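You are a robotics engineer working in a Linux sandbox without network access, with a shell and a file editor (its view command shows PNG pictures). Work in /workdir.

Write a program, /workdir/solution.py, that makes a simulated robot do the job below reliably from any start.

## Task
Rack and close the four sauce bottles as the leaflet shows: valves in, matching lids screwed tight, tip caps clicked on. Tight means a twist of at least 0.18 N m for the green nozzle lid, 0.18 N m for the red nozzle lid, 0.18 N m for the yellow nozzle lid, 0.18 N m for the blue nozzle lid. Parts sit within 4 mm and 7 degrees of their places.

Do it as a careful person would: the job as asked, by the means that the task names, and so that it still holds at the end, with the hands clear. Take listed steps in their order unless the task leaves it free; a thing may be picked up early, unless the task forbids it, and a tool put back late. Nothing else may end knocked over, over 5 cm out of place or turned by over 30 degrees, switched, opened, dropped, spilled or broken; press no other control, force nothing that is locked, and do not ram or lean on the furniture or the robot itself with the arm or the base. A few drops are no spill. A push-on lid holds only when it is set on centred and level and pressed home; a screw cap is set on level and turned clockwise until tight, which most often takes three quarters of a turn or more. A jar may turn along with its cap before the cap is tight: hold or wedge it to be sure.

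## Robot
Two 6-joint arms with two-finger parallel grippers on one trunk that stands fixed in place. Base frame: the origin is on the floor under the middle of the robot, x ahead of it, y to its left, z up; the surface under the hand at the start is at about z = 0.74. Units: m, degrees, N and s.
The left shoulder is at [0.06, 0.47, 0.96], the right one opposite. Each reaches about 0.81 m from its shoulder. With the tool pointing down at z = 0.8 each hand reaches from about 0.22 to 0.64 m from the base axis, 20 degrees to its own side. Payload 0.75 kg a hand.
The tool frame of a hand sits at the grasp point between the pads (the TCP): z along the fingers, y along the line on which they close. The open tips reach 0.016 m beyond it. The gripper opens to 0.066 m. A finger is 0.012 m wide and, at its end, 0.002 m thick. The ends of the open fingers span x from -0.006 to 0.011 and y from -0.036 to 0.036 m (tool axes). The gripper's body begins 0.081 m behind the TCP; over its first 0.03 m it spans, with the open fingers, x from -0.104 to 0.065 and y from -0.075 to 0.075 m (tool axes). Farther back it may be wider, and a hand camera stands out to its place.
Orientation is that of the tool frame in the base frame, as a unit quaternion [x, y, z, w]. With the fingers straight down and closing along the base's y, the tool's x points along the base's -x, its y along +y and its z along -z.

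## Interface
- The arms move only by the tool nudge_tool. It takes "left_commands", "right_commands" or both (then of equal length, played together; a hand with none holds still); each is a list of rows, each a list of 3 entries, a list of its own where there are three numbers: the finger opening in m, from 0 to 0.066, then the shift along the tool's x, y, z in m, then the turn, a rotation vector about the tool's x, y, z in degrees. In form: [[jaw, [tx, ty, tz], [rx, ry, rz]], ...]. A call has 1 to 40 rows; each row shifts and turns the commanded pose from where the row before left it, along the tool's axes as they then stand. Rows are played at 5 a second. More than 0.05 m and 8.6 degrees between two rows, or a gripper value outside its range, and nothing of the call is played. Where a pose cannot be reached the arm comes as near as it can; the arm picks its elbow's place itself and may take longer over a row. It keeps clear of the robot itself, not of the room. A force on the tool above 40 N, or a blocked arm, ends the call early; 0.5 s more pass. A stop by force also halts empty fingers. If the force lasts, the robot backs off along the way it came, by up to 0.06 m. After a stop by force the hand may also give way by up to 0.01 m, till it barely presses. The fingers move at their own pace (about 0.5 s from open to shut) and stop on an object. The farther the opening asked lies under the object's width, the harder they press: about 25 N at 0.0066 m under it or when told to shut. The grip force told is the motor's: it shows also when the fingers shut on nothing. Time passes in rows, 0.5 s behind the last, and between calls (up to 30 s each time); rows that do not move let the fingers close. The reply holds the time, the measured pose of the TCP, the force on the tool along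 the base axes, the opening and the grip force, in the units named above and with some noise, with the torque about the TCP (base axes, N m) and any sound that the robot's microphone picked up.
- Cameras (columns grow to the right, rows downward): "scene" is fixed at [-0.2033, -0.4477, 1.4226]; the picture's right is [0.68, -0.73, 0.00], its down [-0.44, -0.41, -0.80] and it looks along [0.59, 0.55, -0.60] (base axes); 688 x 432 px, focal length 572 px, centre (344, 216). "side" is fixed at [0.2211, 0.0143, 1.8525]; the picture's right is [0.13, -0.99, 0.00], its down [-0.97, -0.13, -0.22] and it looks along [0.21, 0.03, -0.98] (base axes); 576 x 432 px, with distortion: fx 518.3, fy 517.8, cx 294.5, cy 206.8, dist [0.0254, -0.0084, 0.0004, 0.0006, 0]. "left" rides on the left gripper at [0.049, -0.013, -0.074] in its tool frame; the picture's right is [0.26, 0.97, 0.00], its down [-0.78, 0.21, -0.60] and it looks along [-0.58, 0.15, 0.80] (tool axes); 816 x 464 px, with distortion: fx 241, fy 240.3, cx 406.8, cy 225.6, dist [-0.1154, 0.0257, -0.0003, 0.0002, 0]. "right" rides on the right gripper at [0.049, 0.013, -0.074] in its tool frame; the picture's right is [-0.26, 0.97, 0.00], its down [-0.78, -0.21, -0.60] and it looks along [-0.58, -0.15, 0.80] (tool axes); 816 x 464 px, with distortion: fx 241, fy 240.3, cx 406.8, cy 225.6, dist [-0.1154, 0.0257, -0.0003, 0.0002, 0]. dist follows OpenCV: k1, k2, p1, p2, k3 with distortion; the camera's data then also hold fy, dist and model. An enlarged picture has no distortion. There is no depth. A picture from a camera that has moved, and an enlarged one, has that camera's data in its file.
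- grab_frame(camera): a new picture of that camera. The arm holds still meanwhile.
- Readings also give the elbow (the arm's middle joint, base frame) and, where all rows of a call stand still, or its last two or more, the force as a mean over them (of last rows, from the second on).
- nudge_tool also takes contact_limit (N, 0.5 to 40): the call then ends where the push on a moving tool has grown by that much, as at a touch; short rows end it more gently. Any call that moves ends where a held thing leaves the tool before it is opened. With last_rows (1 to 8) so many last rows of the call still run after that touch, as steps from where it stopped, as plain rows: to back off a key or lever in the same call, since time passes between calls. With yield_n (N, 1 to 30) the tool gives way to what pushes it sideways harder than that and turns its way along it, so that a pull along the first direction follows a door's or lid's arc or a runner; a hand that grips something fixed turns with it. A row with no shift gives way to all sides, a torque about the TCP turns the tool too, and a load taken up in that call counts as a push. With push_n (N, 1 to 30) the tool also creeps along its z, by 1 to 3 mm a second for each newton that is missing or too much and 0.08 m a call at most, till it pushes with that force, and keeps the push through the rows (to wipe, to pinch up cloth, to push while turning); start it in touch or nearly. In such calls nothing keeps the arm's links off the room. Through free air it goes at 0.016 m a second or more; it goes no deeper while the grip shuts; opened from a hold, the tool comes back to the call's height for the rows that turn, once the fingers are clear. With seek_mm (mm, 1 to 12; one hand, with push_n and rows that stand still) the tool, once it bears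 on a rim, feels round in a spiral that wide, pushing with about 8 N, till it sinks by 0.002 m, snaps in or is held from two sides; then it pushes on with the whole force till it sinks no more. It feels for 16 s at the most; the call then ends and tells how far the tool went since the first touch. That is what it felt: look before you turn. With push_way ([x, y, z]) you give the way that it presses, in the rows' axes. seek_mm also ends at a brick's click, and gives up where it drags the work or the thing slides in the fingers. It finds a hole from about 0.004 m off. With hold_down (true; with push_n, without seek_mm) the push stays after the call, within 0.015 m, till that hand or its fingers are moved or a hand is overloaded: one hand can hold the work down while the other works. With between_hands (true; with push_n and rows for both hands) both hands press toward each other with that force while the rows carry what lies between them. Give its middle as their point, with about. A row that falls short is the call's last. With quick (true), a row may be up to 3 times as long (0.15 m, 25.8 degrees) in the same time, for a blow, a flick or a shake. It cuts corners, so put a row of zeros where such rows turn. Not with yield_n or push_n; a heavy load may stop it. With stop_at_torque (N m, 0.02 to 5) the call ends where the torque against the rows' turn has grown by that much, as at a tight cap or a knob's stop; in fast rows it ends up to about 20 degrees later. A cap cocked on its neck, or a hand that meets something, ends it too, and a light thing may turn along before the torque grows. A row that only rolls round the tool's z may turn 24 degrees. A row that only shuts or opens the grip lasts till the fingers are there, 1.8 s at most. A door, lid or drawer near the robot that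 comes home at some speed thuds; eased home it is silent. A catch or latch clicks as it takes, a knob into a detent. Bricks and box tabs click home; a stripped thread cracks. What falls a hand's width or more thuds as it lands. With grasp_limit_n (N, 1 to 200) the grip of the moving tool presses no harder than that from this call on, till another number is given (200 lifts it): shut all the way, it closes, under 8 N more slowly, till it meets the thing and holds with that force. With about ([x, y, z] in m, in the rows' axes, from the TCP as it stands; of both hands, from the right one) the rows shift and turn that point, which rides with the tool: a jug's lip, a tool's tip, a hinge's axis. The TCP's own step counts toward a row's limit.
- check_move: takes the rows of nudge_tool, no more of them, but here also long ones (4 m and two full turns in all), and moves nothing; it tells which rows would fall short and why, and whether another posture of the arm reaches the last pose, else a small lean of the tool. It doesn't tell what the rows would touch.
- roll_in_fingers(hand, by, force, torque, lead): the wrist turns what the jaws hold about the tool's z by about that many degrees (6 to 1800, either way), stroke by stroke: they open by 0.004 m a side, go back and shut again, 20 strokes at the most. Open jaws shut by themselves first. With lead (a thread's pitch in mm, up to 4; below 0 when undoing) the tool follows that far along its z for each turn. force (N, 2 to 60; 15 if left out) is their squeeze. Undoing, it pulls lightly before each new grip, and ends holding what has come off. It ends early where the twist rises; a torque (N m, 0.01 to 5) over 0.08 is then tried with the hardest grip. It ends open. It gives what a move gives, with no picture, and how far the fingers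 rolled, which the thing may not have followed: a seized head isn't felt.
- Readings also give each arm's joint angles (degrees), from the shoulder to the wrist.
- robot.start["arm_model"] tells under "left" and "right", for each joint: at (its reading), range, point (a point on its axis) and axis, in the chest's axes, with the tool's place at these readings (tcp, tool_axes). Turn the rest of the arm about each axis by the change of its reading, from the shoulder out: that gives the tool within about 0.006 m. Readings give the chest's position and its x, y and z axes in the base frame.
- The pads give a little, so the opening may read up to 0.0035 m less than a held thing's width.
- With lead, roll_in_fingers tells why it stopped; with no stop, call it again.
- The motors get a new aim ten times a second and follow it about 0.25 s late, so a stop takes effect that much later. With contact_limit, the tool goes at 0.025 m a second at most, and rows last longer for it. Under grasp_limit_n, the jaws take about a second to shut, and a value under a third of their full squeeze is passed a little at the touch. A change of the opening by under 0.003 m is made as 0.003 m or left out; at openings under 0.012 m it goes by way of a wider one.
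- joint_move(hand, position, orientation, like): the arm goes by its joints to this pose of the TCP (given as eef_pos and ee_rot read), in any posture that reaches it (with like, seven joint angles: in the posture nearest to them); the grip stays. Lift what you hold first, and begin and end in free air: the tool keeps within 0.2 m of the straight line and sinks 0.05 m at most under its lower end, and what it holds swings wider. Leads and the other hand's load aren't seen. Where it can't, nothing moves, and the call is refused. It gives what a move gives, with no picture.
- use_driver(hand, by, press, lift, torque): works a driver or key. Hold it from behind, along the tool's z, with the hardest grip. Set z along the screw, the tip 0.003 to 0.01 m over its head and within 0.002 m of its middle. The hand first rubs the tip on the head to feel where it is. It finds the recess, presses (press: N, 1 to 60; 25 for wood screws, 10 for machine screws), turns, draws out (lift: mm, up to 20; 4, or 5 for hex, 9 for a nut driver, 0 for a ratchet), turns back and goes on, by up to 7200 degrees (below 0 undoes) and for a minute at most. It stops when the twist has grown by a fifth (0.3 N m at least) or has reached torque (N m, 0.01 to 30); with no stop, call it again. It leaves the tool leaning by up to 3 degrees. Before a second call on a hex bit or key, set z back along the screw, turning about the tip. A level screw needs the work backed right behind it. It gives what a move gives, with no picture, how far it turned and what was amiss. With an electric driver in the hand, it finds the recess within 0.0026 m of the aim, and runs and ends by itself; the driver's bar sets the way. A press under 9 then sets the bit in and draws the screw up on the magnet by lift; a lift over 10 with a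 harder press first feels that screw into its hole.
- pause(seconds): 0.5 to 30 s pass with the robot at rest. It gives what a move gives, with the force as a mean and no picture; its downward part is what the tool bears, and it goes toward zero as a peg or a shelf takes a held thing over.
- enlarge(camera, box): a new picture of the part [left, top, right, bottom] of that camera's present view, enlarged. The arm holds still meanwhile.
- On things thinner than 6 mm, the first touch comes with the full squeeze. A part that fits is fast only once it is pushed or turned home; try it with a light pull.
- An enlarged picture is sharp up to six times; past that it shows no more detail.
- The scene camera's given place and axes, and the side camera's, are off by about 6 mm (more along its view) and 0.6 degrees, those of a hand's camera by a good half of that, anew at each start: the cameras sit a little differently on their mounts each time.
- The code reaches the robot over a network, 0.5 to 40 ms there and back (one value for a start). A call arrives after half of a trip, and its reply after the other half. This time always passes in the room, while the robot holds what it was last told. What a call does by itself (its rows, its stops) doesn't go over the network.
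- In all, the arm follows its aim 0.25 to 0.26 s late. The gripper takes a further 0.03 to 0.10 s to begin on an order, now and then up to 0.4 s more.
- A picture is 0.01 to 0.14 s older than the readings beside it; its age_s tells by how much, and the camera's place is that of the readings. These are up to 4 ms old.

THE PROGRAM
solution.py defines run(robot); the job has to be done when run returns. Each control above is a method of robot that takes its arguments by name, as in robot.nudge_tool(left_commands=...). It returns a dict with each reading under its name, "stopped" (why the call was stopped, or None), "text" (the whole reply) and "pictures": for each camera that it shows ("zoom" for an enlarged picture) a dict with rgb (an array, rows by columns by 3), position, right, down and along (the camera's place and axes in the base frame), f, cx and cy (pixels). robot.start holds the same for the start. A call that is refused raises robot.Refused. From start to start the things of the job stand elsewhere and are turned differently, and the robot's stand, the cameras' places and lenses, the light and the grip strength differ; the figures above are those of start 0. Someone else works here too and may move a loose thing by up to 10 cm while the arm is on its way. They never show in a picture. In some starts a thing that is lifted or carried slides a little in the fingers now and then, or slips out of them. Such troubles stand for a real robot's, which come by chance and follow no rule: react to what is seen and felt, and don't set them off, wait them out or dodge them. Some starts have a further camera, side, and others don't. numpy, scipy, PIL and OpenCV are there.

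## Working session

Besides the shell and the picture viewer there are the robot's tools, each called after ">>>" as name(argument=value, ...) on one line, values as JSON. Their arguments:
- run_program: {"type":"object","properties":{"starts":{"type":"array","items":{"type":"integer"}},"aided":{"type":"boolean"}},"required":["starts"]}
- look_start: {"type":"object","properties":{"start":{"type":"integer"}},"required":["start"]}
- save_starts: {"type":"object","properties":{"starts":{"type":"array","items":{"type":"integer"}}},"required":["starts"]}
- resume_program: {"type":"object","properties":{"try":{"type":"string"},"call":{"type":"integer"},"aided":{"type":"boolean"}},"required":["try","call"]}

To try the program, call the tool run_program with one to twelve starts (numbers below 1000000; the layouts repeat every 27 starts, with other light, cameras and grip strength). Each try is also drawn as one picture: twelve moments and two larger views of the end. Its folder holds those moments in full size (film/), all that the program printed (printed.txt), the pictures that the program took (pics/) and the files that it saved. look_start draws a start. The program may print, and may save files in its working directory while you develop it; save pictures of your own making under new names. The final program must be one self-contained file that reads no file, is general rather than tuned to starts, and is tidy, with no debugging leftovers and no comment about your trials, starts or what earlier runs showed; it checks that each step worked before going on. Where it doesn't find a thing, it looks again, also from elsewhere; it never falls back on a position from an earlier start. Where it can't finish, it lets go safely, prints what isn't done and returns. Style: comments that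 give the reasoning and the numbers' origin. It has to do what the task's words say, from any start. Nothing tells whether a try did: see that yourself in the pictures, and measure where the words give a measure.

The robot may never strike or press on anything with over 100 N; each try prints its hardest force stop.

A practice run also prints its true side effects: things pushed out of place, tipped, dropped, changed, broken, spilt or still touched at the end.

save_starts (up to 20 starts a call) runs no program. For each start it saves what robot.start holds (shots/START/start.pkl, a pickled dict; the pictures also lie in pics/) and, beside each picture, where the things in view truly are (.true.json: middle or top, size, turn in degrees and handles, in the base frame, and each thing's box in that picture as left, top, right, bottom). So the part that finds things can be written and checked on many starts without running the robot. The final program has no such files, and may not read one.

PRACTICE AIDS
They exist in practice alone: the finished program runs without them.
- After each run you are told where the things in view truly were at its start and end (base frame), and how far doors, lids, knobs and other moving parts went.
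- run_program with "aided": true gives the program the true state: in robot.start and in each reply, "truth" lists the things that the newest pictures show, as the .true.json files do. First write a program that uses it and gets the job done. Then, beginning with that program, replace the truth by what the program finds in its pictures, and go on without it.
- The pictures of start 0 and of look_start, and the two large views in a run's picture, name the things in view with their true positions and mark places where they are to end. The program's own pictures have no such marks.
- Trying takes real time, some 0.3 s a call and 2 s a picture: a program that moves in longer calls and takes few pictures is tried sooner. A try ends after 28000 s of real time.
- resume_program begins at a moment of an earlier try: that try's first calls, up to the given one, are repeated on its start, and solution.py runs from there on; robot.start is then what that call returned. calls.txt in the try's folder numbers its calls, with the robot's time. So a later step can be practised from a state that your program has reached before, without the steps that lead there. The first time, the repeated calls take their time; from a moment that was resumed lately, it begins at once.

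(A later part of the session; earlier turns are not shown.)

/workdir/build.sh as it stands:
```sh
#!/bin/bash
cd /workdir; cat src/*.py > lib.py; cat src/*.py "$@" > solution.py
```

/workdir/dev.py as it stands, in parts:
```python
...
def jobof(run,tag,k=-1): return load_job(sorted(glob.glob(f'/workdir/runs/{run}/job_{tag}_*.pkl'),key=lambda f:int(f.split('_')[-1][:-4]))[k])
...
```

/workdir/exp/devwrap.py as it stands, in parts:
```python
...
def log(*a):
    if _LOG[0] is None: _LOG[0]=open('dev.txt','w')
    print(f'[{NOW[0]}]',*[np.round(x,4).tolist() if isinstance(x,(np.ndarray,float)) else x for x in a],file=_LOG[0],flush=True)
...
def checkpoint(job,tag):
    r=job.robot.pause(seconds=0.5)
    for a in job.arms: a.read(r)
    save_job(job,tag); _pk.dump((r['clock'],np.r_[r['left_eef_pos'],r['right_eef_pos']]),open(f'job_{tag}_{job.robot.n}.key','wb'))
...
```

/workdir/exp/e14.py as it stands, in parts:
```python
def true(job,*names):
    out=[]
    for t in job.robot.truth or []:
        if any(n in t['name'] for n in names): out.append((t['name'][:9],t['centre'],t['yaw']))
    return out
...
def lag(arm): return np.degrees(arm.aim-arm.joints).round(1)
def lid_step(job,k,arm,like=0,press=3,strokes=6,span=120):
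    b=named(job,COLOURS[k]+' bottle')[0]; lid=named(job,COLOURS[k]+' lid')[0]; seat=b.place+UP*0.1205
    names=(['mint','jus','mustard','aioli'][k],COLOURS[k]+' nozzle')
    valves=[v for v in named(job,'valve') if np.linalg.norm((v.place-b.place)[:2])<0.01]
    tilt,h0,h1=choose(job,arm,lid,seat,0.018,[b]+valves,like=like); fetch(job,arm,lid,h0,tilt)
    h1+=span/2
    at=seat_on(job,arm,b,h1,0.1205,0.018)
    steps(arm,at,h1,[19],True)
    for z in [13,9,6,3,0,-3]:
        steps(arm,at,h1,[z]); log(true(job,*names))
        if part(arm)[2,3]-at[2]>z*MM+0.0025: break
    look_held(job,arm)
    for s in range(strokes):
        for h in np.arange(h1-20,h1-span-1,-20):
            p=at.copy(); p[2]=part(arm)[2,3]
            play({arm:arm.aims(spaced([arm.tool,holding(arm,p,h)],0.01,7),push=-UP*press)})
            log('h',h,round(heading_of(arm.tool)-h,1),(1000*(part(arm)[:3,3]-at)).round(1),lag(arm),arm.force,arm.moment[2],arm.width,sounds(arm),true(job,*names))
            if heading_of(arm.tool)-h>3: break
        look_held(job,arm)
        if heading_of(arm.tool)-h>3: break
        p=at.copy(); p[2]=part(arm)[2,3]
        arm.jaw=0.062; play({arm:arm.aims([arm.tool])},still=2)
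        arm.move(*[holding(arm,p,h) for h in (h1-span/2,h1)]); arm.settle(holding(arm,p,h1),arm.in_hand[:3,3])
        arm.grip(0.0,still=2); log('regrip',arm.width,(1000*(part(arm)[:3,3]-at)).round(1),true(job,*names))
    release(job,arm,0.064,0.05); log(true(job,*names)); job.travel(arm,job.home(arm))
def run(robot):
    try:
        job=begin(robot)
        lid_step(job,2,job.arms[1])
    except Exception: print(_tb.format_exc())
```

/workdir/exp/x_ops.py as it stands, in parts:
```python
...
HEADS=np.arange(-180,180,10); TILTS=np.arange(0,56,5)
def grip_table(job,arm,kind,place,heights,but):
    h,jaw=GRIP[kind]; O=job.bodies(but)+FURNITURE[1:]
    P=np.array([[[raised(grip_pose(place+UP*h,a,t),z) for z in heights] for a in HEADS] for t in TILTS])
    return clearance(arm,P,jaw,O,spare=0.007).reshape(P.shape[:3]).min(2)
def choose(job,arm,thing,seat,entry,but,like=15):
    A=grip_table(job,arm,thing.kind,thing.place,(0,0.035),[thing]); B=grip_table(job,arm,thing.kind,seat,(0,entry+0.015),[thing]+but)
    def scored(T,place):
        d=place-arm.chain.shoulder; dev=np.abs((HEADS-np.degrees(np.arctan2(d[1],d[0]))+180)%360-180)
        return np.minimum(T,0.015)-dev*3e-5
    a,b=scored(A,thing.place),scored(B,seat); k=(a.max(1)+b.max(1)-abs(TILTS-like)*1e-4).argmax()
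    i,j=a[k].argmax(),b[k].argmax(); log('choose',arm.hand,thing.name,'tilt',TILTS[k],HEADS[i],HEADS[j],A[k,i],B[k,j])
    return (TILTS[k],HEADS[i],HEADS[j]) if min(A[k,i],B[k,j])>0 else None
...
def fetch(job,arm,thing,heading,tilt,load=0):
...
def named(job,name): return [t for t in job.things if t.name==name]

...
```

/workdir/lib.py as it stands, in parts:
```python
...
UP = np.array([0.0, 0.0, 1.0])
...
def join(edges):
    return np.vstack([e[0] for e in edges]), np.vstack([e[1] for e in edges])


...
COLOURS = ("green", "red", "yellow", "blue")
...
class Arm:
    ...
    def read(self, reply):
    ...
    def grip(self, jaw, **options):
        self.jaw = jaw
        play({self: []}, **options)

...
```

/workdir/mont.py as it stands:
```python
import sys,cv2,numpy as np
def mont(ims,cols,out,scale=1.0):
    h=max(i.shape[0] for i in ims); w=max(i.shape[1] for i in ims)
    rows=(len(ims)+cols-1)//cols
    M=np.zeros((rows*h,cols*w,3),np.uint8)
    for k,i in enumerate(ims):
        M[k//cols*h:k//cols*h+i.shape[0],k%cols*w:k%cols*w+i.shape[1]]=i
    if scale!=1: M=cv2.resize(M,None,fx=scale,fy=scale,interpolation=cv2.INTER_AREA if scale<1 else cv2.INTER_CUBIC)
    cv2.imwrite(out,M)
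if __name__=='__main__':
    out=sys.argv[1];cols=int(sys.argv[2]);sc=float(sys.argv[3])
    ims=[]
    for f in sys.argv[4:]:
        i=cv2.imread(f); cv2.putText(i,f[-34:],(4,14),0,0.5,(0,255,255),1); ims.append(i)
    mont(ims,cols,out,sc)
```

```bash
cd /workdir && cat runs/018_start1/dev.txt; cat > t30.py <<'E'
from dev import *
exec(open('exp/x_ops.py').read())
job=jobof('017_start1','valves')
for k in range(4):
  b=named(job,COLOURS[k]+' bottle')[0]; valves=[v for v in named(job,'valve') if np.linalg.norm((v.place-b.place)[:2])<0.01]
  for arm in job.arms:
    T=grip_table(job,arm,'lid',b.place+UP*0.1205,(0,0.03),[b]+valves)
    print(k,arm.hand); print('   ',' '.join(f'{h:4d}' for h in HEADS))
    for t,row in zip(TILTS,T):
        if t%10==0 and t<=40: print(f'{t:3d}',' '.join('   .' if g<-0.5 else f'{g*1000:4.0f}' for g in row))
E
python3 t30.py
```

```text
[311] resumed /workdir/runs/017_start1/job_valves_311.pkl
[311] choose right yellow lid tilt 15 80 50 0.04 0.0214
[313] look right yellow lid 0.62 562 [0.8, -2.3, 0.7, -0.1, 0.2, 0.0]
[316] miss [-0.0257, -0.2829, 0.6144]
[317] look right yellow lid 0.66 591 [-0.4, 0.3, -0.4, -0.3, 0.3, 0.0]
[317] open right tool [388.6, -276.9, 762.3] F [1.5, 0.4, -2.1] M [0.0, -0.2, -0.11] w 65.6 sq 0.1 lead [-0.02, -0.85, -0.22, 0.43, 0.36, -0.27]
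[318] shut right tool [388.1, -277.1, 762.4] F [0.68, 0.3, -0.81] M [0.06, -0.08, -0.07] w 49.2 sq 32.7 lead [0.06, -0.87, -0.12, 0.43, -0.04, -0.11]
[319] look right yellow lid 0.65 560 [-0.2, 0.1, 0.3, -0.2, 0.6, -0.0]
[319] lean 0.6454 pad in part [-0.1, -0.6, 10.2] w 0.0492
[320] lifted right tool [386.8, -278.0, 797.3] F [-0.5, 0.1, -5.9] M [0.09, -0.18, -0.07] w 49.2 sq 32.8 lead [0.05, -1.5, -0.61, 0.16, 0.15, 0.03]
[321] look right yellow lid 0.67 576 [0.1, 0.0, -0.0, -0.0, -0.2, -0.0]
[321] lean 0.7835 pad in part [-0.2, -0.7, 10.2] w 0.0492
0 left
    -180 -170 -160 -150 -140 -130 -120 -110 -100  -90  -80  -70  -60  -50  -40  -30  -20  -10    0   10   20   30   40   50   60   70   80   90  100  110  120  130  140  150  160  170
  0    9    9   10   13   17   23   29   36   40   40   40   36   29   23   17   13    9    9    9    9   12   16   21   27   34   40   40   40   40   40    .    .    .    .    .    9
 10    9   10   11   15   20   26   33   39   40   40   40   39   32   26   20   15   11   10    9    8   10   14   19   24   31   37   40   40   40   37    .    .    .    .    .    8
 20    9   10   13   17   22   28   34   40   40   40   40   40   34   28   22   17   13   10    9    8    9   11   15   20   26   33   40   40   40    .    .    .    .    .    .    .
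 30    .    .   14   18   23   29   35   40   40   40   40   40   35   29   23   18   14   11    9    7    7    8   11   16   22   28   32    .    .    .    .    .    .    .    .    .
 40    .    .    .   19   24   29   35   40   40   40   40   40    .    .    .    .    .   12    9    6    4    4    6    8   13   21    .    .    .    .    .    .    .    .    .    .
0 right
    -180 -170 -160 -150 -140 -130 -120 -110 -100  -90  -80  -70  -60  -50  -40  -30  -20  -10    0   10   20   30   40   50   60   70   80   90  100  110  120  130  140  150  160  170
  0    .    .    .    .    .    .    .    .    .    .    .    .    .    .    .    .    .    .    .    .    .    .    .    .    .    .    .    .    .    .    .    .    .    .    .    .
 10    .    .    .    .    .    .    .    .    .    .    .    .    .    .    .    .    .    .    .    .    .    .    .    .    .    .    .    .    .    .    .    .    .    .    .    .
 20    .    .    .    .    .    .    .    .    .    .    .    .    .    .    .    .    .    .    .    .    .    .    .    .    .    .    .    .    .    .    .    .    .    .    .    .
 30    .    .    .    .    .    .    .    .    .    .    .    .    .    .    .    .    .    .    .    .    .    .    .    .    .    .    .    .    .    .    .    .    .    .    .    .
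 40    .    .    .    .    .    .    .    .    .    .    .    .    .    .    .    .    .    .    .    .    .    .    .    .    .    .    .    .    .    .    .    .    .    .    .    .
1 left
    -180 -170 -160 -150 -140 -130 -120 -110 -100  -90  -80  -70  -60  -50  -40  -30  -20  -10    0   10   20   30   40   50   60   70   80   90  100  110  120  130  140  150  160  170
  0   10    9   10   13   18   23   30   36   40   40   40   36   29   23   18   13   10    9    9    9   10   12   17   23   29   36   40   40   40   37    .    .    .    .   10    9
 10    .    .    .    .   18   24   30   37   40   40   40   38   31   25   19   14   10    9    9    9   10   14   19   24    .    .    .    .    .    .    .    .    .    .    .    .
 20    .    .    .    .    .   20   26   33   40   40   40   34   27   21   15   12    9    8    9    8    9   11   15   20    .    .    .    .    .    .    .    .    .    .    .    .
 30    .    .    .    .    .   15   21   27   32   33   32   29   22   16   11    8    7    7    9    7    7    8   11    .    .    .    .    .    .    .    .    .    .    .    .    .
 40    .    .    .    .    .    8   13   21   22   23   22   22    .    .    .    .    4    6    9    6    4    4    6    .    .    .    .    .    .    .    .    .    .    .    .    .
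1 right
    -180 -170 -160 -150 -140 -130 -120 -110 -100  -90  -80  -70  -60  -50  -40  -30  -20  -10    0   10   20   30   40   50   60   70   80   90  100  110  120  130  140  150  160  170
  0    .    .    .    .    .    .    .    .    .    .    .    .    .    .    .    .    .    .    .    .    .    .    .    .    .    .    .    .    .    .    .    .    .    .    .    .
 10    .    .    .    .    .    .    .    .    .    .    .    .    .    .    .    .    .    .    .    .    .    .    .    .    .    .    .    .    .    .    .    .    .    .    .    .
 20    .    .    .    .    .    .    .    .    .    .    .    .    .    .    .    .    .    .    .    .    .    .    .    .    .    .    .    .    .    .    .    .    .    .    .    .
 30    .    .    .    .    .    .    .    .    .    .    .    .    .    .    .    .    .    .    .    .    .    .    .   16   21    .    .    .    .    .    .    .    .    .    .    .
 40    .    .    .    .    .    .    .    .    .    .    .    .    .    .    .    .    .    .    .    .    4    4    6    7   13   20   21   22    .    .    .    .    .    .    .    .
2 left
    -180 -170 -160 -150 -140 -130 -120 -110 -100  -90  -80  -70  -60  -50  -40  -30  -20  -10    0   10   20   30   40   50   60   70   80   90  100  110  120  130  140  150  160  170
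  0    .    .    .    .    .    .    .    .    .    .    .    .    .    .    .    .    .    .    .    .    .    .    .    .    .    .    .    .    .    .    .    .    .    .    .    .
 10    .    .    .    .    .    .    .    .    .    .    .    .    .    .    .    .    .    .    .    .    .    .    .    .    .    .    .    .    .    .    .    .    .    .    .    .
 20    .    .    .    .    .    .    .    .    .   40   40   34   27   21   16   12   10    9    .    .    .    .    .    .    .    .    .    .    .    .    .    .    .    .    .    .
 30    .    .    .    .    .    .    .   28   31   32   31   29   22   17   12    9    8    8    9    7    .    .    .    .    .    .    .    .    .    .    .    .    .    .    .    .
 40    .    .    .    .    .    .    .   21   20   22   20   21   14    .    6    5    5    7    9    5    .    .    .    .    .    .    .    .    .    .    .    .    .    .    .    .
2 right
    -180 -170 -160 -150 -140 -130 -120 -110 -100  -90  -80  -70  -60  -50  -40  -30  -20  -10    0   10   20   30   40   50   60   70   80   90  100  110  120  130  140  150  160  170
  0    .    .    .    .    .    .    .    .    .    .    .    .    .    .    .    .    .    .    .    .    .    .    .    .    .    .    .    .    .    .    .    .    .    .    .    .
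 10    .    .    .    .    .    .    .    .    .    .    .    .    .    .    .    .    .    .    .    .    .    .    .    .    .    .    .    .    .    .    .    .    .    .    .    .
 20    .    .    .    .    .    .    .    .    .    .    .    .    .    .    .    .    .    .    .    7    8   10   14   19   26   33   40   40    .    .    .    .    .    .    .    .
 30    .    .    .    .    .    .    .    .    .    .    .    .    .    .    .    .    .    8    9    7    6    7   10   15   21   27   31   32   31   27    .    .    .    .    .    .
 40    .    .    .    .    .    .    .    .    .    .    .    .    .    .    .    .    .    7    9    5    3    3    5    .   13   20   21   22   21   20    .    .    .    .    .    .
3 left
    -180 -170 -160 -150 -140 -130 -120 -110 -100  -90  -80  -70  -60  -50  -40  -30  -20  -10    0   10   20   30   40   50   60   70   80   90  100  110  120  130  140  150  160  170
  0    .    .    .    .    .    .    .    .    .    .    .    .    .    .    .    .    .    .    .    .    .    .    .    .    .    .    .    .    .    .    .    .    .    .    .    .
 10    .    .    .    .    .    .    .    .    .    .    .    .    .    .    .    .    .    .    .    .    .    .    .    .    .    .    .    .    .    .    .    .    .    .    .    .
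 20    .    .    .    .    .    .    .    .    .    .    .    .    .    .    .    .    .    .    .    .    .    .    .    .    .    .    .    .    .    .    .    .    .    .    .    .
 30    .    .    .    .    .    .    .    .    .    .    .   27   20   15   10    .    .    .    .    .    .    .    .    .    .    .    .    .    .    .    .    .    .    .    .    .
 40    .    .    .    .    .    .    .    .    .   22   21   20   12    6    5    3    3    .    .    .    .    .    .    .    .    .    .    .    .    .    .    .    .    .    .    .
3 right
    -180 -170 -160 -150 -140 -130 -120 -110 -100  -90  -80  -70  -60  -50  -40  -30  -20  -10    0   10   20   30   40   50   60   70   80   90  100  110  120  130  140  150  160  170
  0    9    9   11    .    .    .    .   40   40   40   40   40   33   27   20   15   11    9    9    8    9   13   18   23   29   36   40   40   40   35   28   22   17   12    9    8
 10    .    .    .    .    .    .    .    .    .    .    .    .    .   23   18   13    9    8    9    9   11   15   20   26   33   40   40   40   40   39   32   25   19    .    .    .
 20    .    .    .    .    .    .    .    .    .    .    .    .    .    .   14   10    8    7    9   10   13   17   22   29   35   40   40   40   40   40   34   27    .    .    .    .
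 30    .    .    .    .    .    .    .    .    .    .    .    .    .    .   10    7    6    7    9   11   14   18   24   30   36   40   40   40   40   40   35   28    .    .    .    .
 40    .    .    .    .    .    .    .    .    .    .    .    .    .    .    5    3    3    6    9   12   15    .    .    .    .   40   40   40   40   40   34   29    .    .    .    .
```

```bash
cd /workdir && python3 - <<'E'
s=open('exp/e14.py').read()
s=s.replace("def lid_step(job,k,arm,like=0,press=3,strokes=6,span=120):","def lid_step(job,k,arm,tilt,h0,h1,span,press=3,strokes=6):")
s=s.replace("tilt,h0,h1=choose(job,arm,lid,seat,0.018,[b]+valves,like=like); fetch(job,arm,lid,h0,tilt)\n    h1+=span/2\n","fetch(job,arm,lid,h0,tilt)\n")
s=s.replace("lid_step(job,2,job.arms[1])","lid_step(job,3,job.arms[1],0,20,120,120)")
open('exp/e14.py','w').write(s)
E
./build.sh exp/devwrap.py exp/x_ops.py exp/e14.py
```

```text
(no output)
```

>>> resume_program(try="017_start1", call=311, aided=true)

```text
start 1: the program ran to its end; ended at 601 s after 106 calls; force stops 0; side effects: none; picture: runs/019_start1/film.png
truly, at the start (base frame, m): black bottle plate middle [0.338, 0.052, 0.745], turned -90.0 degrees; mint sauce bottle middle [0.488, 0.364, 0.807], turned -161.0 degrees; drip valve middle [0.371, 0.283, 0.751], turned -92.0 degrees; red wine jus bottle middle [0.236, 0.098, 0.807], turned -56.0 degrees; drip valve middle [0.379, 0.36, 0.751], turned -144.0 degrees; mustard bottle middle [0.619, 0.333, 0.807], turned -135.0 degrees; drip valve middle [0.491, -0.298, 0.751], turned -51.0 degrees; aioli bottle middle [0.236, 0.431, 0.807], turned -91.0 degrees; drip valve middle [0.254, -0.326, 0.751], turned -179.0 degrees; green nozzle lid middle [0.685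, -0.261, 0.767], turned -124.0 degrees; green tip cap middle [0.224, -0.157, 0.75], turned -104.0 degrees; red nozzle lid middle [0.421, -0.198, 0.767], turned -116.0 degrees; red tip cap middle [0.268, -0.087, 0.75], turned -58.0 degrees; yellow nozzle lid middle [0.384, -0.281, 0.767], turned -67.0 degrees; yellow tip cap middle [0.275, -0.214, 0.75], turned -12.0 degrees; blue nozzle lid middle [0.514, -0.216, 0.767], turned 0.0 degrees
truly, at the end (base frame, m): black bottle plate middle [0.463, 0.034, 0.797], turned -90.0 degrees; mint sauce bottle middle [0.464, 0.142, 0.817], turned 171.0 degrees; drip valve middle [0.464, 0.142, 0.886], turned -51.0 degrees; red wine jus bottle middle [0.464, 0.07, 0.817], turned -36.0 degrees; drip valve middle [0.464, 0.07, 0.886], turned -114.0 degrees; mustard bottle middle [0.464, -0.003, 0.817], turned -175.0 degrees; drip valve middle [0.464, -0.003, 0.886], turned -21.0 degrees; aioli bottle middle [0.465, -0.075, 0.817], turned 98.0 degrees; drip valve middle [0.465, -0.074, 0.886], turned -133.0 degrees; green nozzle lid middle [0.685, -0.261, 0.767], turned -124.0 degrees; green tip cap middle [0.224, -0.157, 0.75], turned -104.0 degrees; red nozzle lid middle [0.421, -0.198, 0.767], turned -116.0 degrees; red tip cap middle [0.268, -0.087, 0.75], turned -58.0 degrees; yellow nozzle lid middle [0.384, -0.281, 0.767], turned -67.0 degrees; yellow tip cap middle [0.275, -0.214, 0.75], turned -12.0 degrees; blue nozzle lid middle [0.465, -0.075, 0.898], turned 102.0 degrees
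```

```bash
cd /workdir && cut -c1-260 runs/019_start1/dev.txt | sed "s/'//g"
```

```text
[311] resumed /workdir/runs/017_start1/job_valves_311.pkl
[313] look right blue lid 0.61 549 [0.3, -0.7, 0.4, -0.0, 0.2, 0.0]
[319] miss [2.0843, 0.6307, 1.7815]
[320] look right blue lid 0.63 570 [-0.2, 0.1, -0.3, -0.1, 0.3, -0.0]
[320] open right tool [525.0, -210.0, 762.7] F [7.5, 3.8, -5.5] M [-0.03, 0.22, 0.0] w 65.6 sq 0.1 lead [0.01, -2.09, -0.72, 0.14, 0.18, -0.04]
[321] shut right tool [526.6, -208.7, 764.3] F [4.69, 2.64, -1.4] M [-0.15, 0.16, 0.01] w 49.8 sq 32.9 lead [0.02, -2.07, -0.4, -0.01, 0.19, 0.18]
[322] look right blue lid 0.6 537 [1.8, 1.0, 1.4, 0.2, 0.2, 0.0]
[322] lean 0.2624 pad in part [2.1, 0.8, 11.8] w 0.0498
[323] lifted right tool [527.4, -208.7, 799.8] F [3.5, 1.3, -5.5] M [0.16, -0.15, -0.01] w 49.8 sq 33.6 lead [0.01, -2.25, -0.56, 0.12, 0.05, 0.06]
[324] look right blue lid 0.57 512 [-0.0, -0.0, 0.1, -0.0, 0.0, 0.0]
[324] lean 0.1173 pad in part [2.1, 0.8, 11.7] w 0.0498
[326] look right blue lid 0.53 479 [0.2, 0.1, -0.2, 0.2, -0.2, -0.0]
[326] lean 0.0643 pad in part [1.9, 0.7, 11.9] w 0.0498
[327] look right blue bottle 0.58 256 [1.5, -1.6, 0.1, -0.5, -0.7, 0.0]
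[327] target lean 0.7784
[333] z 19 [0.2, -0.8, 19.9] [7.4, 7.7, 2.7] [-0.13, 0.18, 0.01] 0.0498 []
[334] z 13 [0.7, -0.5, 15.0] [1.4, 2.9, 0.9] [-0.07, 0.19, 0.0] 0.0498 []
[334] [(aioli bot, [0.463, -0.074, 0.817], -31.0), (blue nozz, [0.463, -0.075, 0.911], 101.0)]
[335] z 9 [1.0, -0.1, 12.7] [6.3, 6.0, 3.5] [-0.09, 0.18, -0.03] 0.0498 []
[335] [(aioli bot, [0.463, -0.074, 0.817], -31.0), (blue nozz, [0.463, -0.075, 0.909], 101.0)]
[336] look right blue lid 0.58 519 [0.1, 0.0, -0.1, 0.0, 0.0, 0.0]
[336] lean 0.2778 pad in part [1.8, 0.7, 11.9] w 0.0498
[337] h 100 0.3 [-0.6, -0.2, 7.4] [0.0, -0.6, -0.6, -0.0, 0.0, 0.4] [-9.2, -9.1, -0.4] 0.04 0.0498 [] [(aioli bot, [0.462, -0.075, 0.817], -40.0), (blue nozz, [0.462, -0.075, 0.904], 81.0)]
[338] h 80 0.3 [-0.5, -0.3, 7.3] [0.1, -1.2, 0.0, 0.1, -0.2, 0.4] [-2.1, -2.4, -0.6] 0.08 0.0498 [] [(aioli bot, [0.462, -0.075, 0.817], -53.0), (blue nozz, [0.462, -0.075, 0.904], 61.0)]
[339] h 60 0.2 [-0.7, 0.5, 7.0] [-0.0, -1.6, 0.8, -0.2, -0.7, 0.3] [1.6, 1.9, 3.4] 0.03 0.0498 [] [(aioli bot, [0.462, -0.075, 0.817], -55.0), (blue nozz, [0.462, -0.074, 0.903], 41.0)]
[340] h 40 0.2 [-1.2, -0.1, 6.8] [-0.2, -0.8, -0.7, -0.3, 0.3, 0.3] [-5.9, -4.6, -2.2] 0.05 0.0498 [] [(aioli bot, [0.462, -0.075, 0.817], -62.0), (blue nozz, [0.462, -0.075, 0.903], 21.0)]
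[341] h 20 0.2 [-1.6, 0.6, 6.8] [-0.1, -1.1, -0.1, -0.1, -0.2, 0.2] [-3.0, -1.9, 0.4] 0.05 0.0498 [] [(aioli bot, [0.461, -0.075, 0.817], -66.0), (blue nozz, [0.461, -0.074, 0.903], 1.0)]
[342] h 0 0.3 [-1.2, 0.2, 6.5] [-0.0, -0.8, -0.5, 0.1, 0.2, 0.4] [-5.3, -4.5, -2.1] 0.03 0.0498 [] [(aioli bot, [0.461, -0.075, 0.817], -71.0), (blue nozz, [0.462, -0.075, 0.903], -19.0)]
[343] look right blue lid 0.54 490 [-0.3, -0.1, 0.2, -0.3, 0.2, -0.0]
[343] lean 0.499 pad in part [2.1, 0.8, 11.7] w 0.0498
[351] regrip 0.0499 [0.2, -0.2, 7.7] [(aioli bot, [0.462, -0.075, 0.817], -71.0), (blue nozz, [0.462, -0.074, 0.903], -19.0)]
[352] h 100 0.0 [-0.6, -0.9, 7.8] [0.0, -1.1, 0.1, 0.1, -0.3, 0.3] [-11.1, -11.7, 0.9] 0.05 0.0499 [] [(aioli bot, [0.461, -0.075, 0.817], -80.0), (blue nozz, [0.462, -0.075, 0.903], -39.0)]
[353] h 80 0.2 [1.0, -0.1, 7.3] [0.0, -1.3, 0.4, 0.3, -0.1, 0.4] [1.7, 1.3, 0.6] 0.07 0.0499 [] [(aioli bot, [0.464, -0.074, 0.817], -91.0), (blue nozz, [0.464, -0.074, 0.903], -59.0)]
[354] h 60 0.0 [0.0, -1.0, 7.1] [0.0, -1.0, -0.2, 0.4, 0.0, 0.2] [11.0, 11.0, 4.4] 0.05 0.0499 [] [(aioli bot, [0.463, -0.075, 0.817], -95.0), (blue nozz, [0.463, -0.075, 0.902], -79.0)]
[355] h 40 0.0 [0.1, -0.9, 7.2] [0.1, -1.2, -0.2, 0.3, -0.3, 0.2] [-9.0, -8.6, 0.3] 0.01 0.0499 [] [(aioli bot, [0.463, -0.075, 0.817], -109.0), (blue nozz, [0.463, -0.075, 0.902], -99.0)]
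[356] h 20 -0.1 [-1.8, -0.6, 6.7] [-0.0, -1.6, -0.8, 0.1, 0.3, 0.0] [15.3, 14.8, 1.5] -0.01 0.0499 [] [(aioli bot, [0.462, -0.075, 0.817], -113.0), (blue nozz, [0.462, -0.075, 0.902], -119.0)]
[357] h 0 0.2 [0.1, -0.6, 6.6] [-0.1, -1.0, -0.1, 0.3, -0.1, 0.4] [13.5, 12.8, 7.0] 0.04 0.0499 [] [(aioli bot, [0.464, -0.075, 0.817], -119.0), (blue nozz, [0.464, -0.076, 0.902], -139.0)]
[358] look right blue lid 0.56 501 [0.2, 0.2, -0.7, 0.3, 0.5, 0.0]
[358] lean 0.4968 pad in part [1.7, 0.7, 12.4] w 0.0499
[361] regrip 0.0492 [0.7, -0.3, 6.0] [(aioli bot, [0.463, -0.075, 0.817], -119.0), (blue nozz, [0.463, -0.075, 0.902], -139.0)]
[362] h 100 0.3 [-1.7, -0.1, 6.1] [-0.0, -1.0, -0.1, 0.0, -0.3, 0.2] [-9.9, -9.6, -0.3] 0.02 0.0492 [] [(aioli bot, [0.461, -0.075, 0.817], -133.0), (blue nozz, [0.461, -0.075, 0.902], -159.0)]
[363] h 80 0.4 [-0.8, 0.3, 5.7] [-0.2, -1.2, -0.2, 0.1, -0.3, 0.5] [0.9, 2.6, 1.0] 0.07 0.0492 [] [(aioli bot, [0.462, -0.074, 0.817], -141.0), (blue nozz, [0.462, -0.074, 0.902], -179.0)]
[364] h 60 0.3 [-1.0, -0.1, 5.5] [-0.0, -0.8, -0.5, 0.1, 0.3, 0.4] [12.9, 11.6, 6.5] 0.06 0.0492 [] [(aioli bot, [0.462, -0.075, 0.817], -144.0), (blue nozz, [0.462, -0.075, 0.902], 161.0)]
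[365] h 40 0.4 [-0.8, 0.1, 5.4] [-0.0, 0.0, -0.7, 0.1, 0.0, 0.5] [-6.5, -6.4, 3.5] 0.03 0.0492 [] [(aioli bot, [0.462, -0.075, 0.817], -144.0), (blue nozz, [0.462, -0.075, 0.901], 141.0)]
[366] h 20 0.6 [0.1, 0.9, 5.3] [-0.0, -1.2, -0.3, -0.1, 0.0, 0.7] [2.8, 2.5, 0.8] 0.06 0.0492 [] [(aioli bot, [0.463, -0.075, 0.817], -146.0), (blue nozz, [0.463, -0.074, 0.901], 121.0)]
[367] h 0 0.6 [-1.2, 1.3, 5.1] [-0.1, -1.0, -0.1, 0.2, 0.1, 0.6] [10.0, 10.0, 5.8] 0.06 0.0492 [] [(aioli bot, [0.461, -0.074, 0.817], -156.0), (blue nozz, [0.462, -0.074, 0.901], 101.0)]
[368] look right blue lid 0.58 521 [-0.4, -0.2, 0.1, -0.4, 0.6, -0.0]
[368] lean 0.7621 pad in part [2.0, 0.7, 12.4] w 0.0492
[376] regrip 0.0498 [-0.3, -1.0, 4.5] [(aioli bot, [0.461, -0.074, 0.817], -156.0), (blue nozz, [0.461, -0.074, 0.901], 102.0)]
[377] h 100 0.3 [1.3, -1.6, 4.2] [0.3, -1.0, -0.7, -0.0, 0.0, 0.7] [0.6, 0.8, 1.6] 0.0 0.0498 [] [(aioli bot, [0.464, -0.074, 0.817], -169.0), (blue nozz, [0.463, -0.074, 0.901], 82.0)]
[378] h 80 0.1 [1.0, -1.4, 4.4] [0.3, -1.1, -0.0, -0.1, -0.2, 0.5] [-3.9, -2.6, 0.3] 0.0 0.0498 [] [(aioli bot, [0.464, -0.074, 0.817], 179.0), (blue nozz, [0.464, -0.074, 0.901], 61.0)]
[379] h 60 0.1 [-0.5, -0.8, 4.3] [0.1, -1.0, -0.3, 0.2, -0.0, 0.3] [0.4, -0.7, 0.1] 0.04 0.0498 [] [(aioli bot, [0.463, -0.074, 0.817], 172.0), (blue nozz, [0.463, -0.074, 0.901], 41.0)]
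[380] h 40 0.2 [-0.5, 0.7, 4.1] [0.1, -1.3, 0.2, 0.1, -0.3, 0.4] [12.4, 13.0, 5.8] 0.05 0.0498 [] [(aioli bot, [0.464, -0.073, 0.817], 163.0), (blue nozz, [0.464, -0.073, 0.901], 22.0)]
[381] h 20 0.3 [-0.9, 1.2, 4.3] [0.1, -1.1, -0.5, 0.0, -0.1, 0.5] [-12.4, -12.1, 0.5] 0.03 0.0498 [] [(aioli bot, [0.464, -0.073, 0.817], 151.0), (blue nozz, [0.464, -0.073, 0.901], 2.0)]
[382] h 0 0.0 [-0.8, 0.6, 4.0] [0.1, -1.1, -0.2, 0.2, -0.1, 0.2] [3.8, 3.3, 2.0] 0.01 0.0498 [] [(aioli bot, [0.464, -0.074, 0.817], 141.0), (blue nozz, [0.464, -0.074, 0.9], -19.0)]
[383] look right blue lid 0.61 549 [1.7, 0.6, 0.6, -0.1, 0.6, -0.0]
[383] lean 0.6193 pad in part [0.2, 0.1, 11.8] w 0.0498
[389] regrip 0.0498 [0.4, -0.4, 4.3] [(aioli bot, [0.463, -0.075, 0.817], 141.0), (blue nozz, [0.463, -0.075, 0.901], -19.0)]
[390] h 100 0.4 [0.7, -0.3, 3.9] [0.1, -1.1, 0.0, -0.2, -0.1, 0.7] [12.9, 13.0, 6.6] 0.05 0.0498 [] [(aioli bot, [0.464, -0.075, 0.817], 140.0), (blue nozz, [0.463, -0.075, 0.9], -38.0)]
[391] h 80 0.1 [-0.2, -0.2, 3.9] [0.0, -0.7, -0.3, 0.3, 0.5, 0.3] [10.9, 10.5, 6.6] 0.04 0.0498 [] [(aioli bot, [0.463, -0.075, 0.817], 138.0), (blue nozz, [0.462, -0.075, 0.9], -59.0)]
[392] h 60 0.1 [0.3, 0.1, 3.5] [0.1, -1.2, 0.1, 0.2, -0.1, 0.3] [2.4, 1.8, 2.8] 0.02 0.0498 [] [(aioli bot, [0.463, -0.075, 0.817], 134.0), (blue nozz, [0.463, -0.075, 0.9], -79.0)]
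[393] h 40 0.1 [-0.3, 0.2, 3.2] [0.3, -1.0, -0.2, 0.1, 0.0, 0.3] [11.9, 11.9, 6.6] 0.01 0.0498 [] [(aioli bot, [0.463, -0.075, 0.817], 130.0), (blue nozz, [0.462, -0.074, 0.9], -99.0)]
[394] h 20 0.2 [-0.2, 0.8, 3.2] [0.2, -1.0, -0.7, 0.2, 0.1, 0.3] [2.0, 2.0, 1.2] 0.02 0.0498 [] [(aioli bot, [0.462, -0.074, 0.817], 128.0), (blue nozz, [0.462, -0.074, 0.899], -119.0)]
[395] h 0 0.4 [-0.3, 1.4, 2.8] [0.0, -0.2, -0.4, 0.2, 0.2, 0.6] [-10.7, -9.9, 1.3] 0.06 0.0498 [] [(aioli bot, [0.462, -0.074, 0.817], 124.0), (blue nozz, [0.462, -0.073, 0.899], -138.0)]
[396] look right blue lid 0.58 520 [-0.5, -0.2, 0.4, -0.3, 0.6, -0.0]
[396] lean 0.6571 pad in part [0.5, 0.3, 11.4] w 0.0498
[403] regrip 0.0493 [-0.0, -0.2, 3.6] [(aioli bot, [0.462, -0.074, 0.817], 124.0), (blue nozz, [0.462, -0.074, 0.899], -138.0)]
[404] h 100 -0.1 [-0.8, -1.3, 3.4] [0.0, -0.6, -0.5, 0.2, 0.2, 0.2] [11.7, 10.0, 9.3] 0.02 0.0493 [] [(aioli bot, [0.462, -0.075, 0.817], 120.0), (blue nozz, [0.461, -0.075, 0.899], -159.0)]
[405] h 80 0.2 [-1.6, -1.2, 3.2] [0.0, -0.9, -0.5, 0.1, -0.1, 0.4] [-6.0, -5.7, -2.6] 0.01 0.0493 [] [(aioli bot, [0.461, -0.075, 0.817], 115.0), (blue nozz, [0.461, -0.075, 0.899], -178.0)]
[406] h 60 0.1 [-1.5, -1.2, 3.2] [0.1, -0.8, -0.6, 0.1, -0.0, 0.3] [-7.1, -6.7, -3.6] 0.02 0.0493 [] [(aioli bot, [0.462, -0.075, 0.817], 111.0), (blue nozz, [0.462, -0.075, 0.899], 162.0)]
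[407] h 40 -0.1 [-0.9, -0.1, 2.9] [0.0, -1.0, -0.7, 0.2, -0.1, 0.2] [-3.9, -3.6, -1.9] 0.02 0.0493 [] [(aioli bot, [0.463, -0.074, 0.817], 106.0), (blue nozz, [0.463, -0.074, 0.899], 141.0)]
[408] h 20 0.3 [0.2, -0.5, 2.8] [0.2, -0.2, -0.4, 0.2, -0.3, 0.6] [-12.7, -13.1, 1.9] 0.07 0.0493 [] [(aioli bot, [0.464, -0.075, 0.817], 101.0), (blue nozz, [0.464, -0.075, 0.898], 122.0)]
[409] h 0 0.1 [0.7, -0.1, 2.4] [0.2, -0.3, -0.3, 0.2, 0.1, 0.5] [-11.1, -11.0, 1.7] 0.08 0.0493 [] [(aioli bot, [0.465, -0.075, 0.817], 98.0), (blue nozz, [0.465, -0.075, 0.898], 102.0)]
[410] look right blue lid 0.62 561 [0.9, 0.4, -0.3, -0.0, 0.3, -0.0]
[410] lean 0.4462 pad in part [-0.5, -0.1, 11.7] w 0.0493
[413] regrip 0.0498 [1.2, -0.2, 3.7] [(aioli bot, [0.464, -0.075, 0.817], 98.0), (blue nozz, [0.464, -0.076, 0.898], 102.0)]
[416] look right blue lid 0.58 519 [0.9, 0.1, -1.2, -0.1, 0.2, 0.0]
[416] set blue lid [469.0, -70.6, 872.0] 0.2057
[416] [(aioli bot, [0.465, -0.075, 0.817], 98.0), (blue nozz, [0.465, -0.075, 0.898], 102.0)]
```

```bash
cd /workdir && python3 - <<'E'
s=open('exp/e14.py').read()
s=s.replace("out.append((t['name'][:9],t['centre'],t['yaw']))","out.append((t['name'][:2],t['centre'][2],t['yaw']))")
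s=s.replace("lid_step(job,3,job.arms[1],0,20,120,120)","lid_step(job,3,job.arms[1],0,20,120,120,press=14,strokes=8)")
s=s.replace("        arm.grip(0.0,still=2); log('regrip'","        arm.grip(0.0,still=2); job.at=at; checkpoint(job,'stroke'); log('regrip'")
open('exp/e14.py','w').write(s)
E
./build.sh exp/devwrap.py exp/x_ops.py exp/e14.py
```

```text
(no output)
```

>>> resume_program(try="017_start1", call=311, aided=true)

```text
start 1: the program ran to its end; ended at 662 s after 149 calls; force stops 0; side effects: none; picture: runs/020_start1/film.png
truly, at the start (base frame, m): black bottle plate middle [0.338, 0.052, 0.745], turned -90.0 degrees; mint sauce bottle middle [0.488, 0.364, 0.807], turned -161.0 degrees; drip valve middle [0.371, 0.283, 0.751], turned -92.0 degrees; red wine jus bottle middle [0.236, 0.098, 0.807], turned -56.0 degrees; drip valve middle [0.379, 0.36, 0.751], turned -144.0 degrees; mustard bottle middle [0.619, 0.333, 0.807], turned -135.0 degrees; drip valve middle [0.491, -0.298, 0.751], turned -51.0 degrees; aioli bottle middle [0.236, 0.431, 0.807], turned -91.0 degrees; drip valve middle [0.254, -0.326, 0.751], turned -179.0 degrees; green nozzle lid middle [0.685, -0.261, 0.767], turned -124.0 degrees; green tip cap middle [0.224, -0.157, 0.75], turned -104.0 degrees; red nozzle lid middle [0.421, -0.198, 0.767], turned -116.0 degrees; red tip cap middle [0.268, -0.087, 0.75], turned -58.0 degrees; yellow nozzle lid middle [0.384, -0.281, 0.767], turned -67.0 degrees; yellow tip cap middle [0.275, -0.214, 0.75], turned -12.0 degrees; blue nozzle lid middle [0.514, -0.216, 0.767], turned 0.0 degrees
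truly, at the end (base frame, m): black bottle plate middle [0.463, 0.034, 0.797], turned -90.0 degrees; mint sauce bottle middle [0.464, 0.142, 0.817], turned 171.0 degrees; drip valve middle [0.464, 0.142, 0.886], turned -51.0 degrees; red wine jus bottle middle [0.464, 0.07, 0.817], turned -36.0 degrees; drip valve middle [0.464, 0.07, 0.886], turned -114.0 degrees; mustard bottle middle [0.464, -0.003, 0.817], turned -175.0 degrees; drip valve middle [0.463, -0.003, 0.886], turned -21.0 degrees; aioli bottle middle [0.463, -0.075, 0.817], turned -74.0 degrees; drip valve middle [0.463, -0.075, 0.886], turned 56.0 degrees; green nozzle lid middle [0.685, -0.261, 0.767], turned -124.0 degrees; green tip cap middle [0.224, -0.157, 0.75], turned -104.0 degrees; red nozzle lid middle [0.421, -0.198, 0.767], turned -116.0 degrees; red tip cap middle [0.268, -0.087, 0.75], turned -58.0 degrees; yellow nozzle lid middle [0.384, -0.281, 0.767], turned -67.0 degrees; yellow tip cap middle [0.275, -0.214, 0.75], turned -12.0 degrees; blue nozzle lid middle [0.463, -0.075, 0.897], turned -131.0 degrees
```

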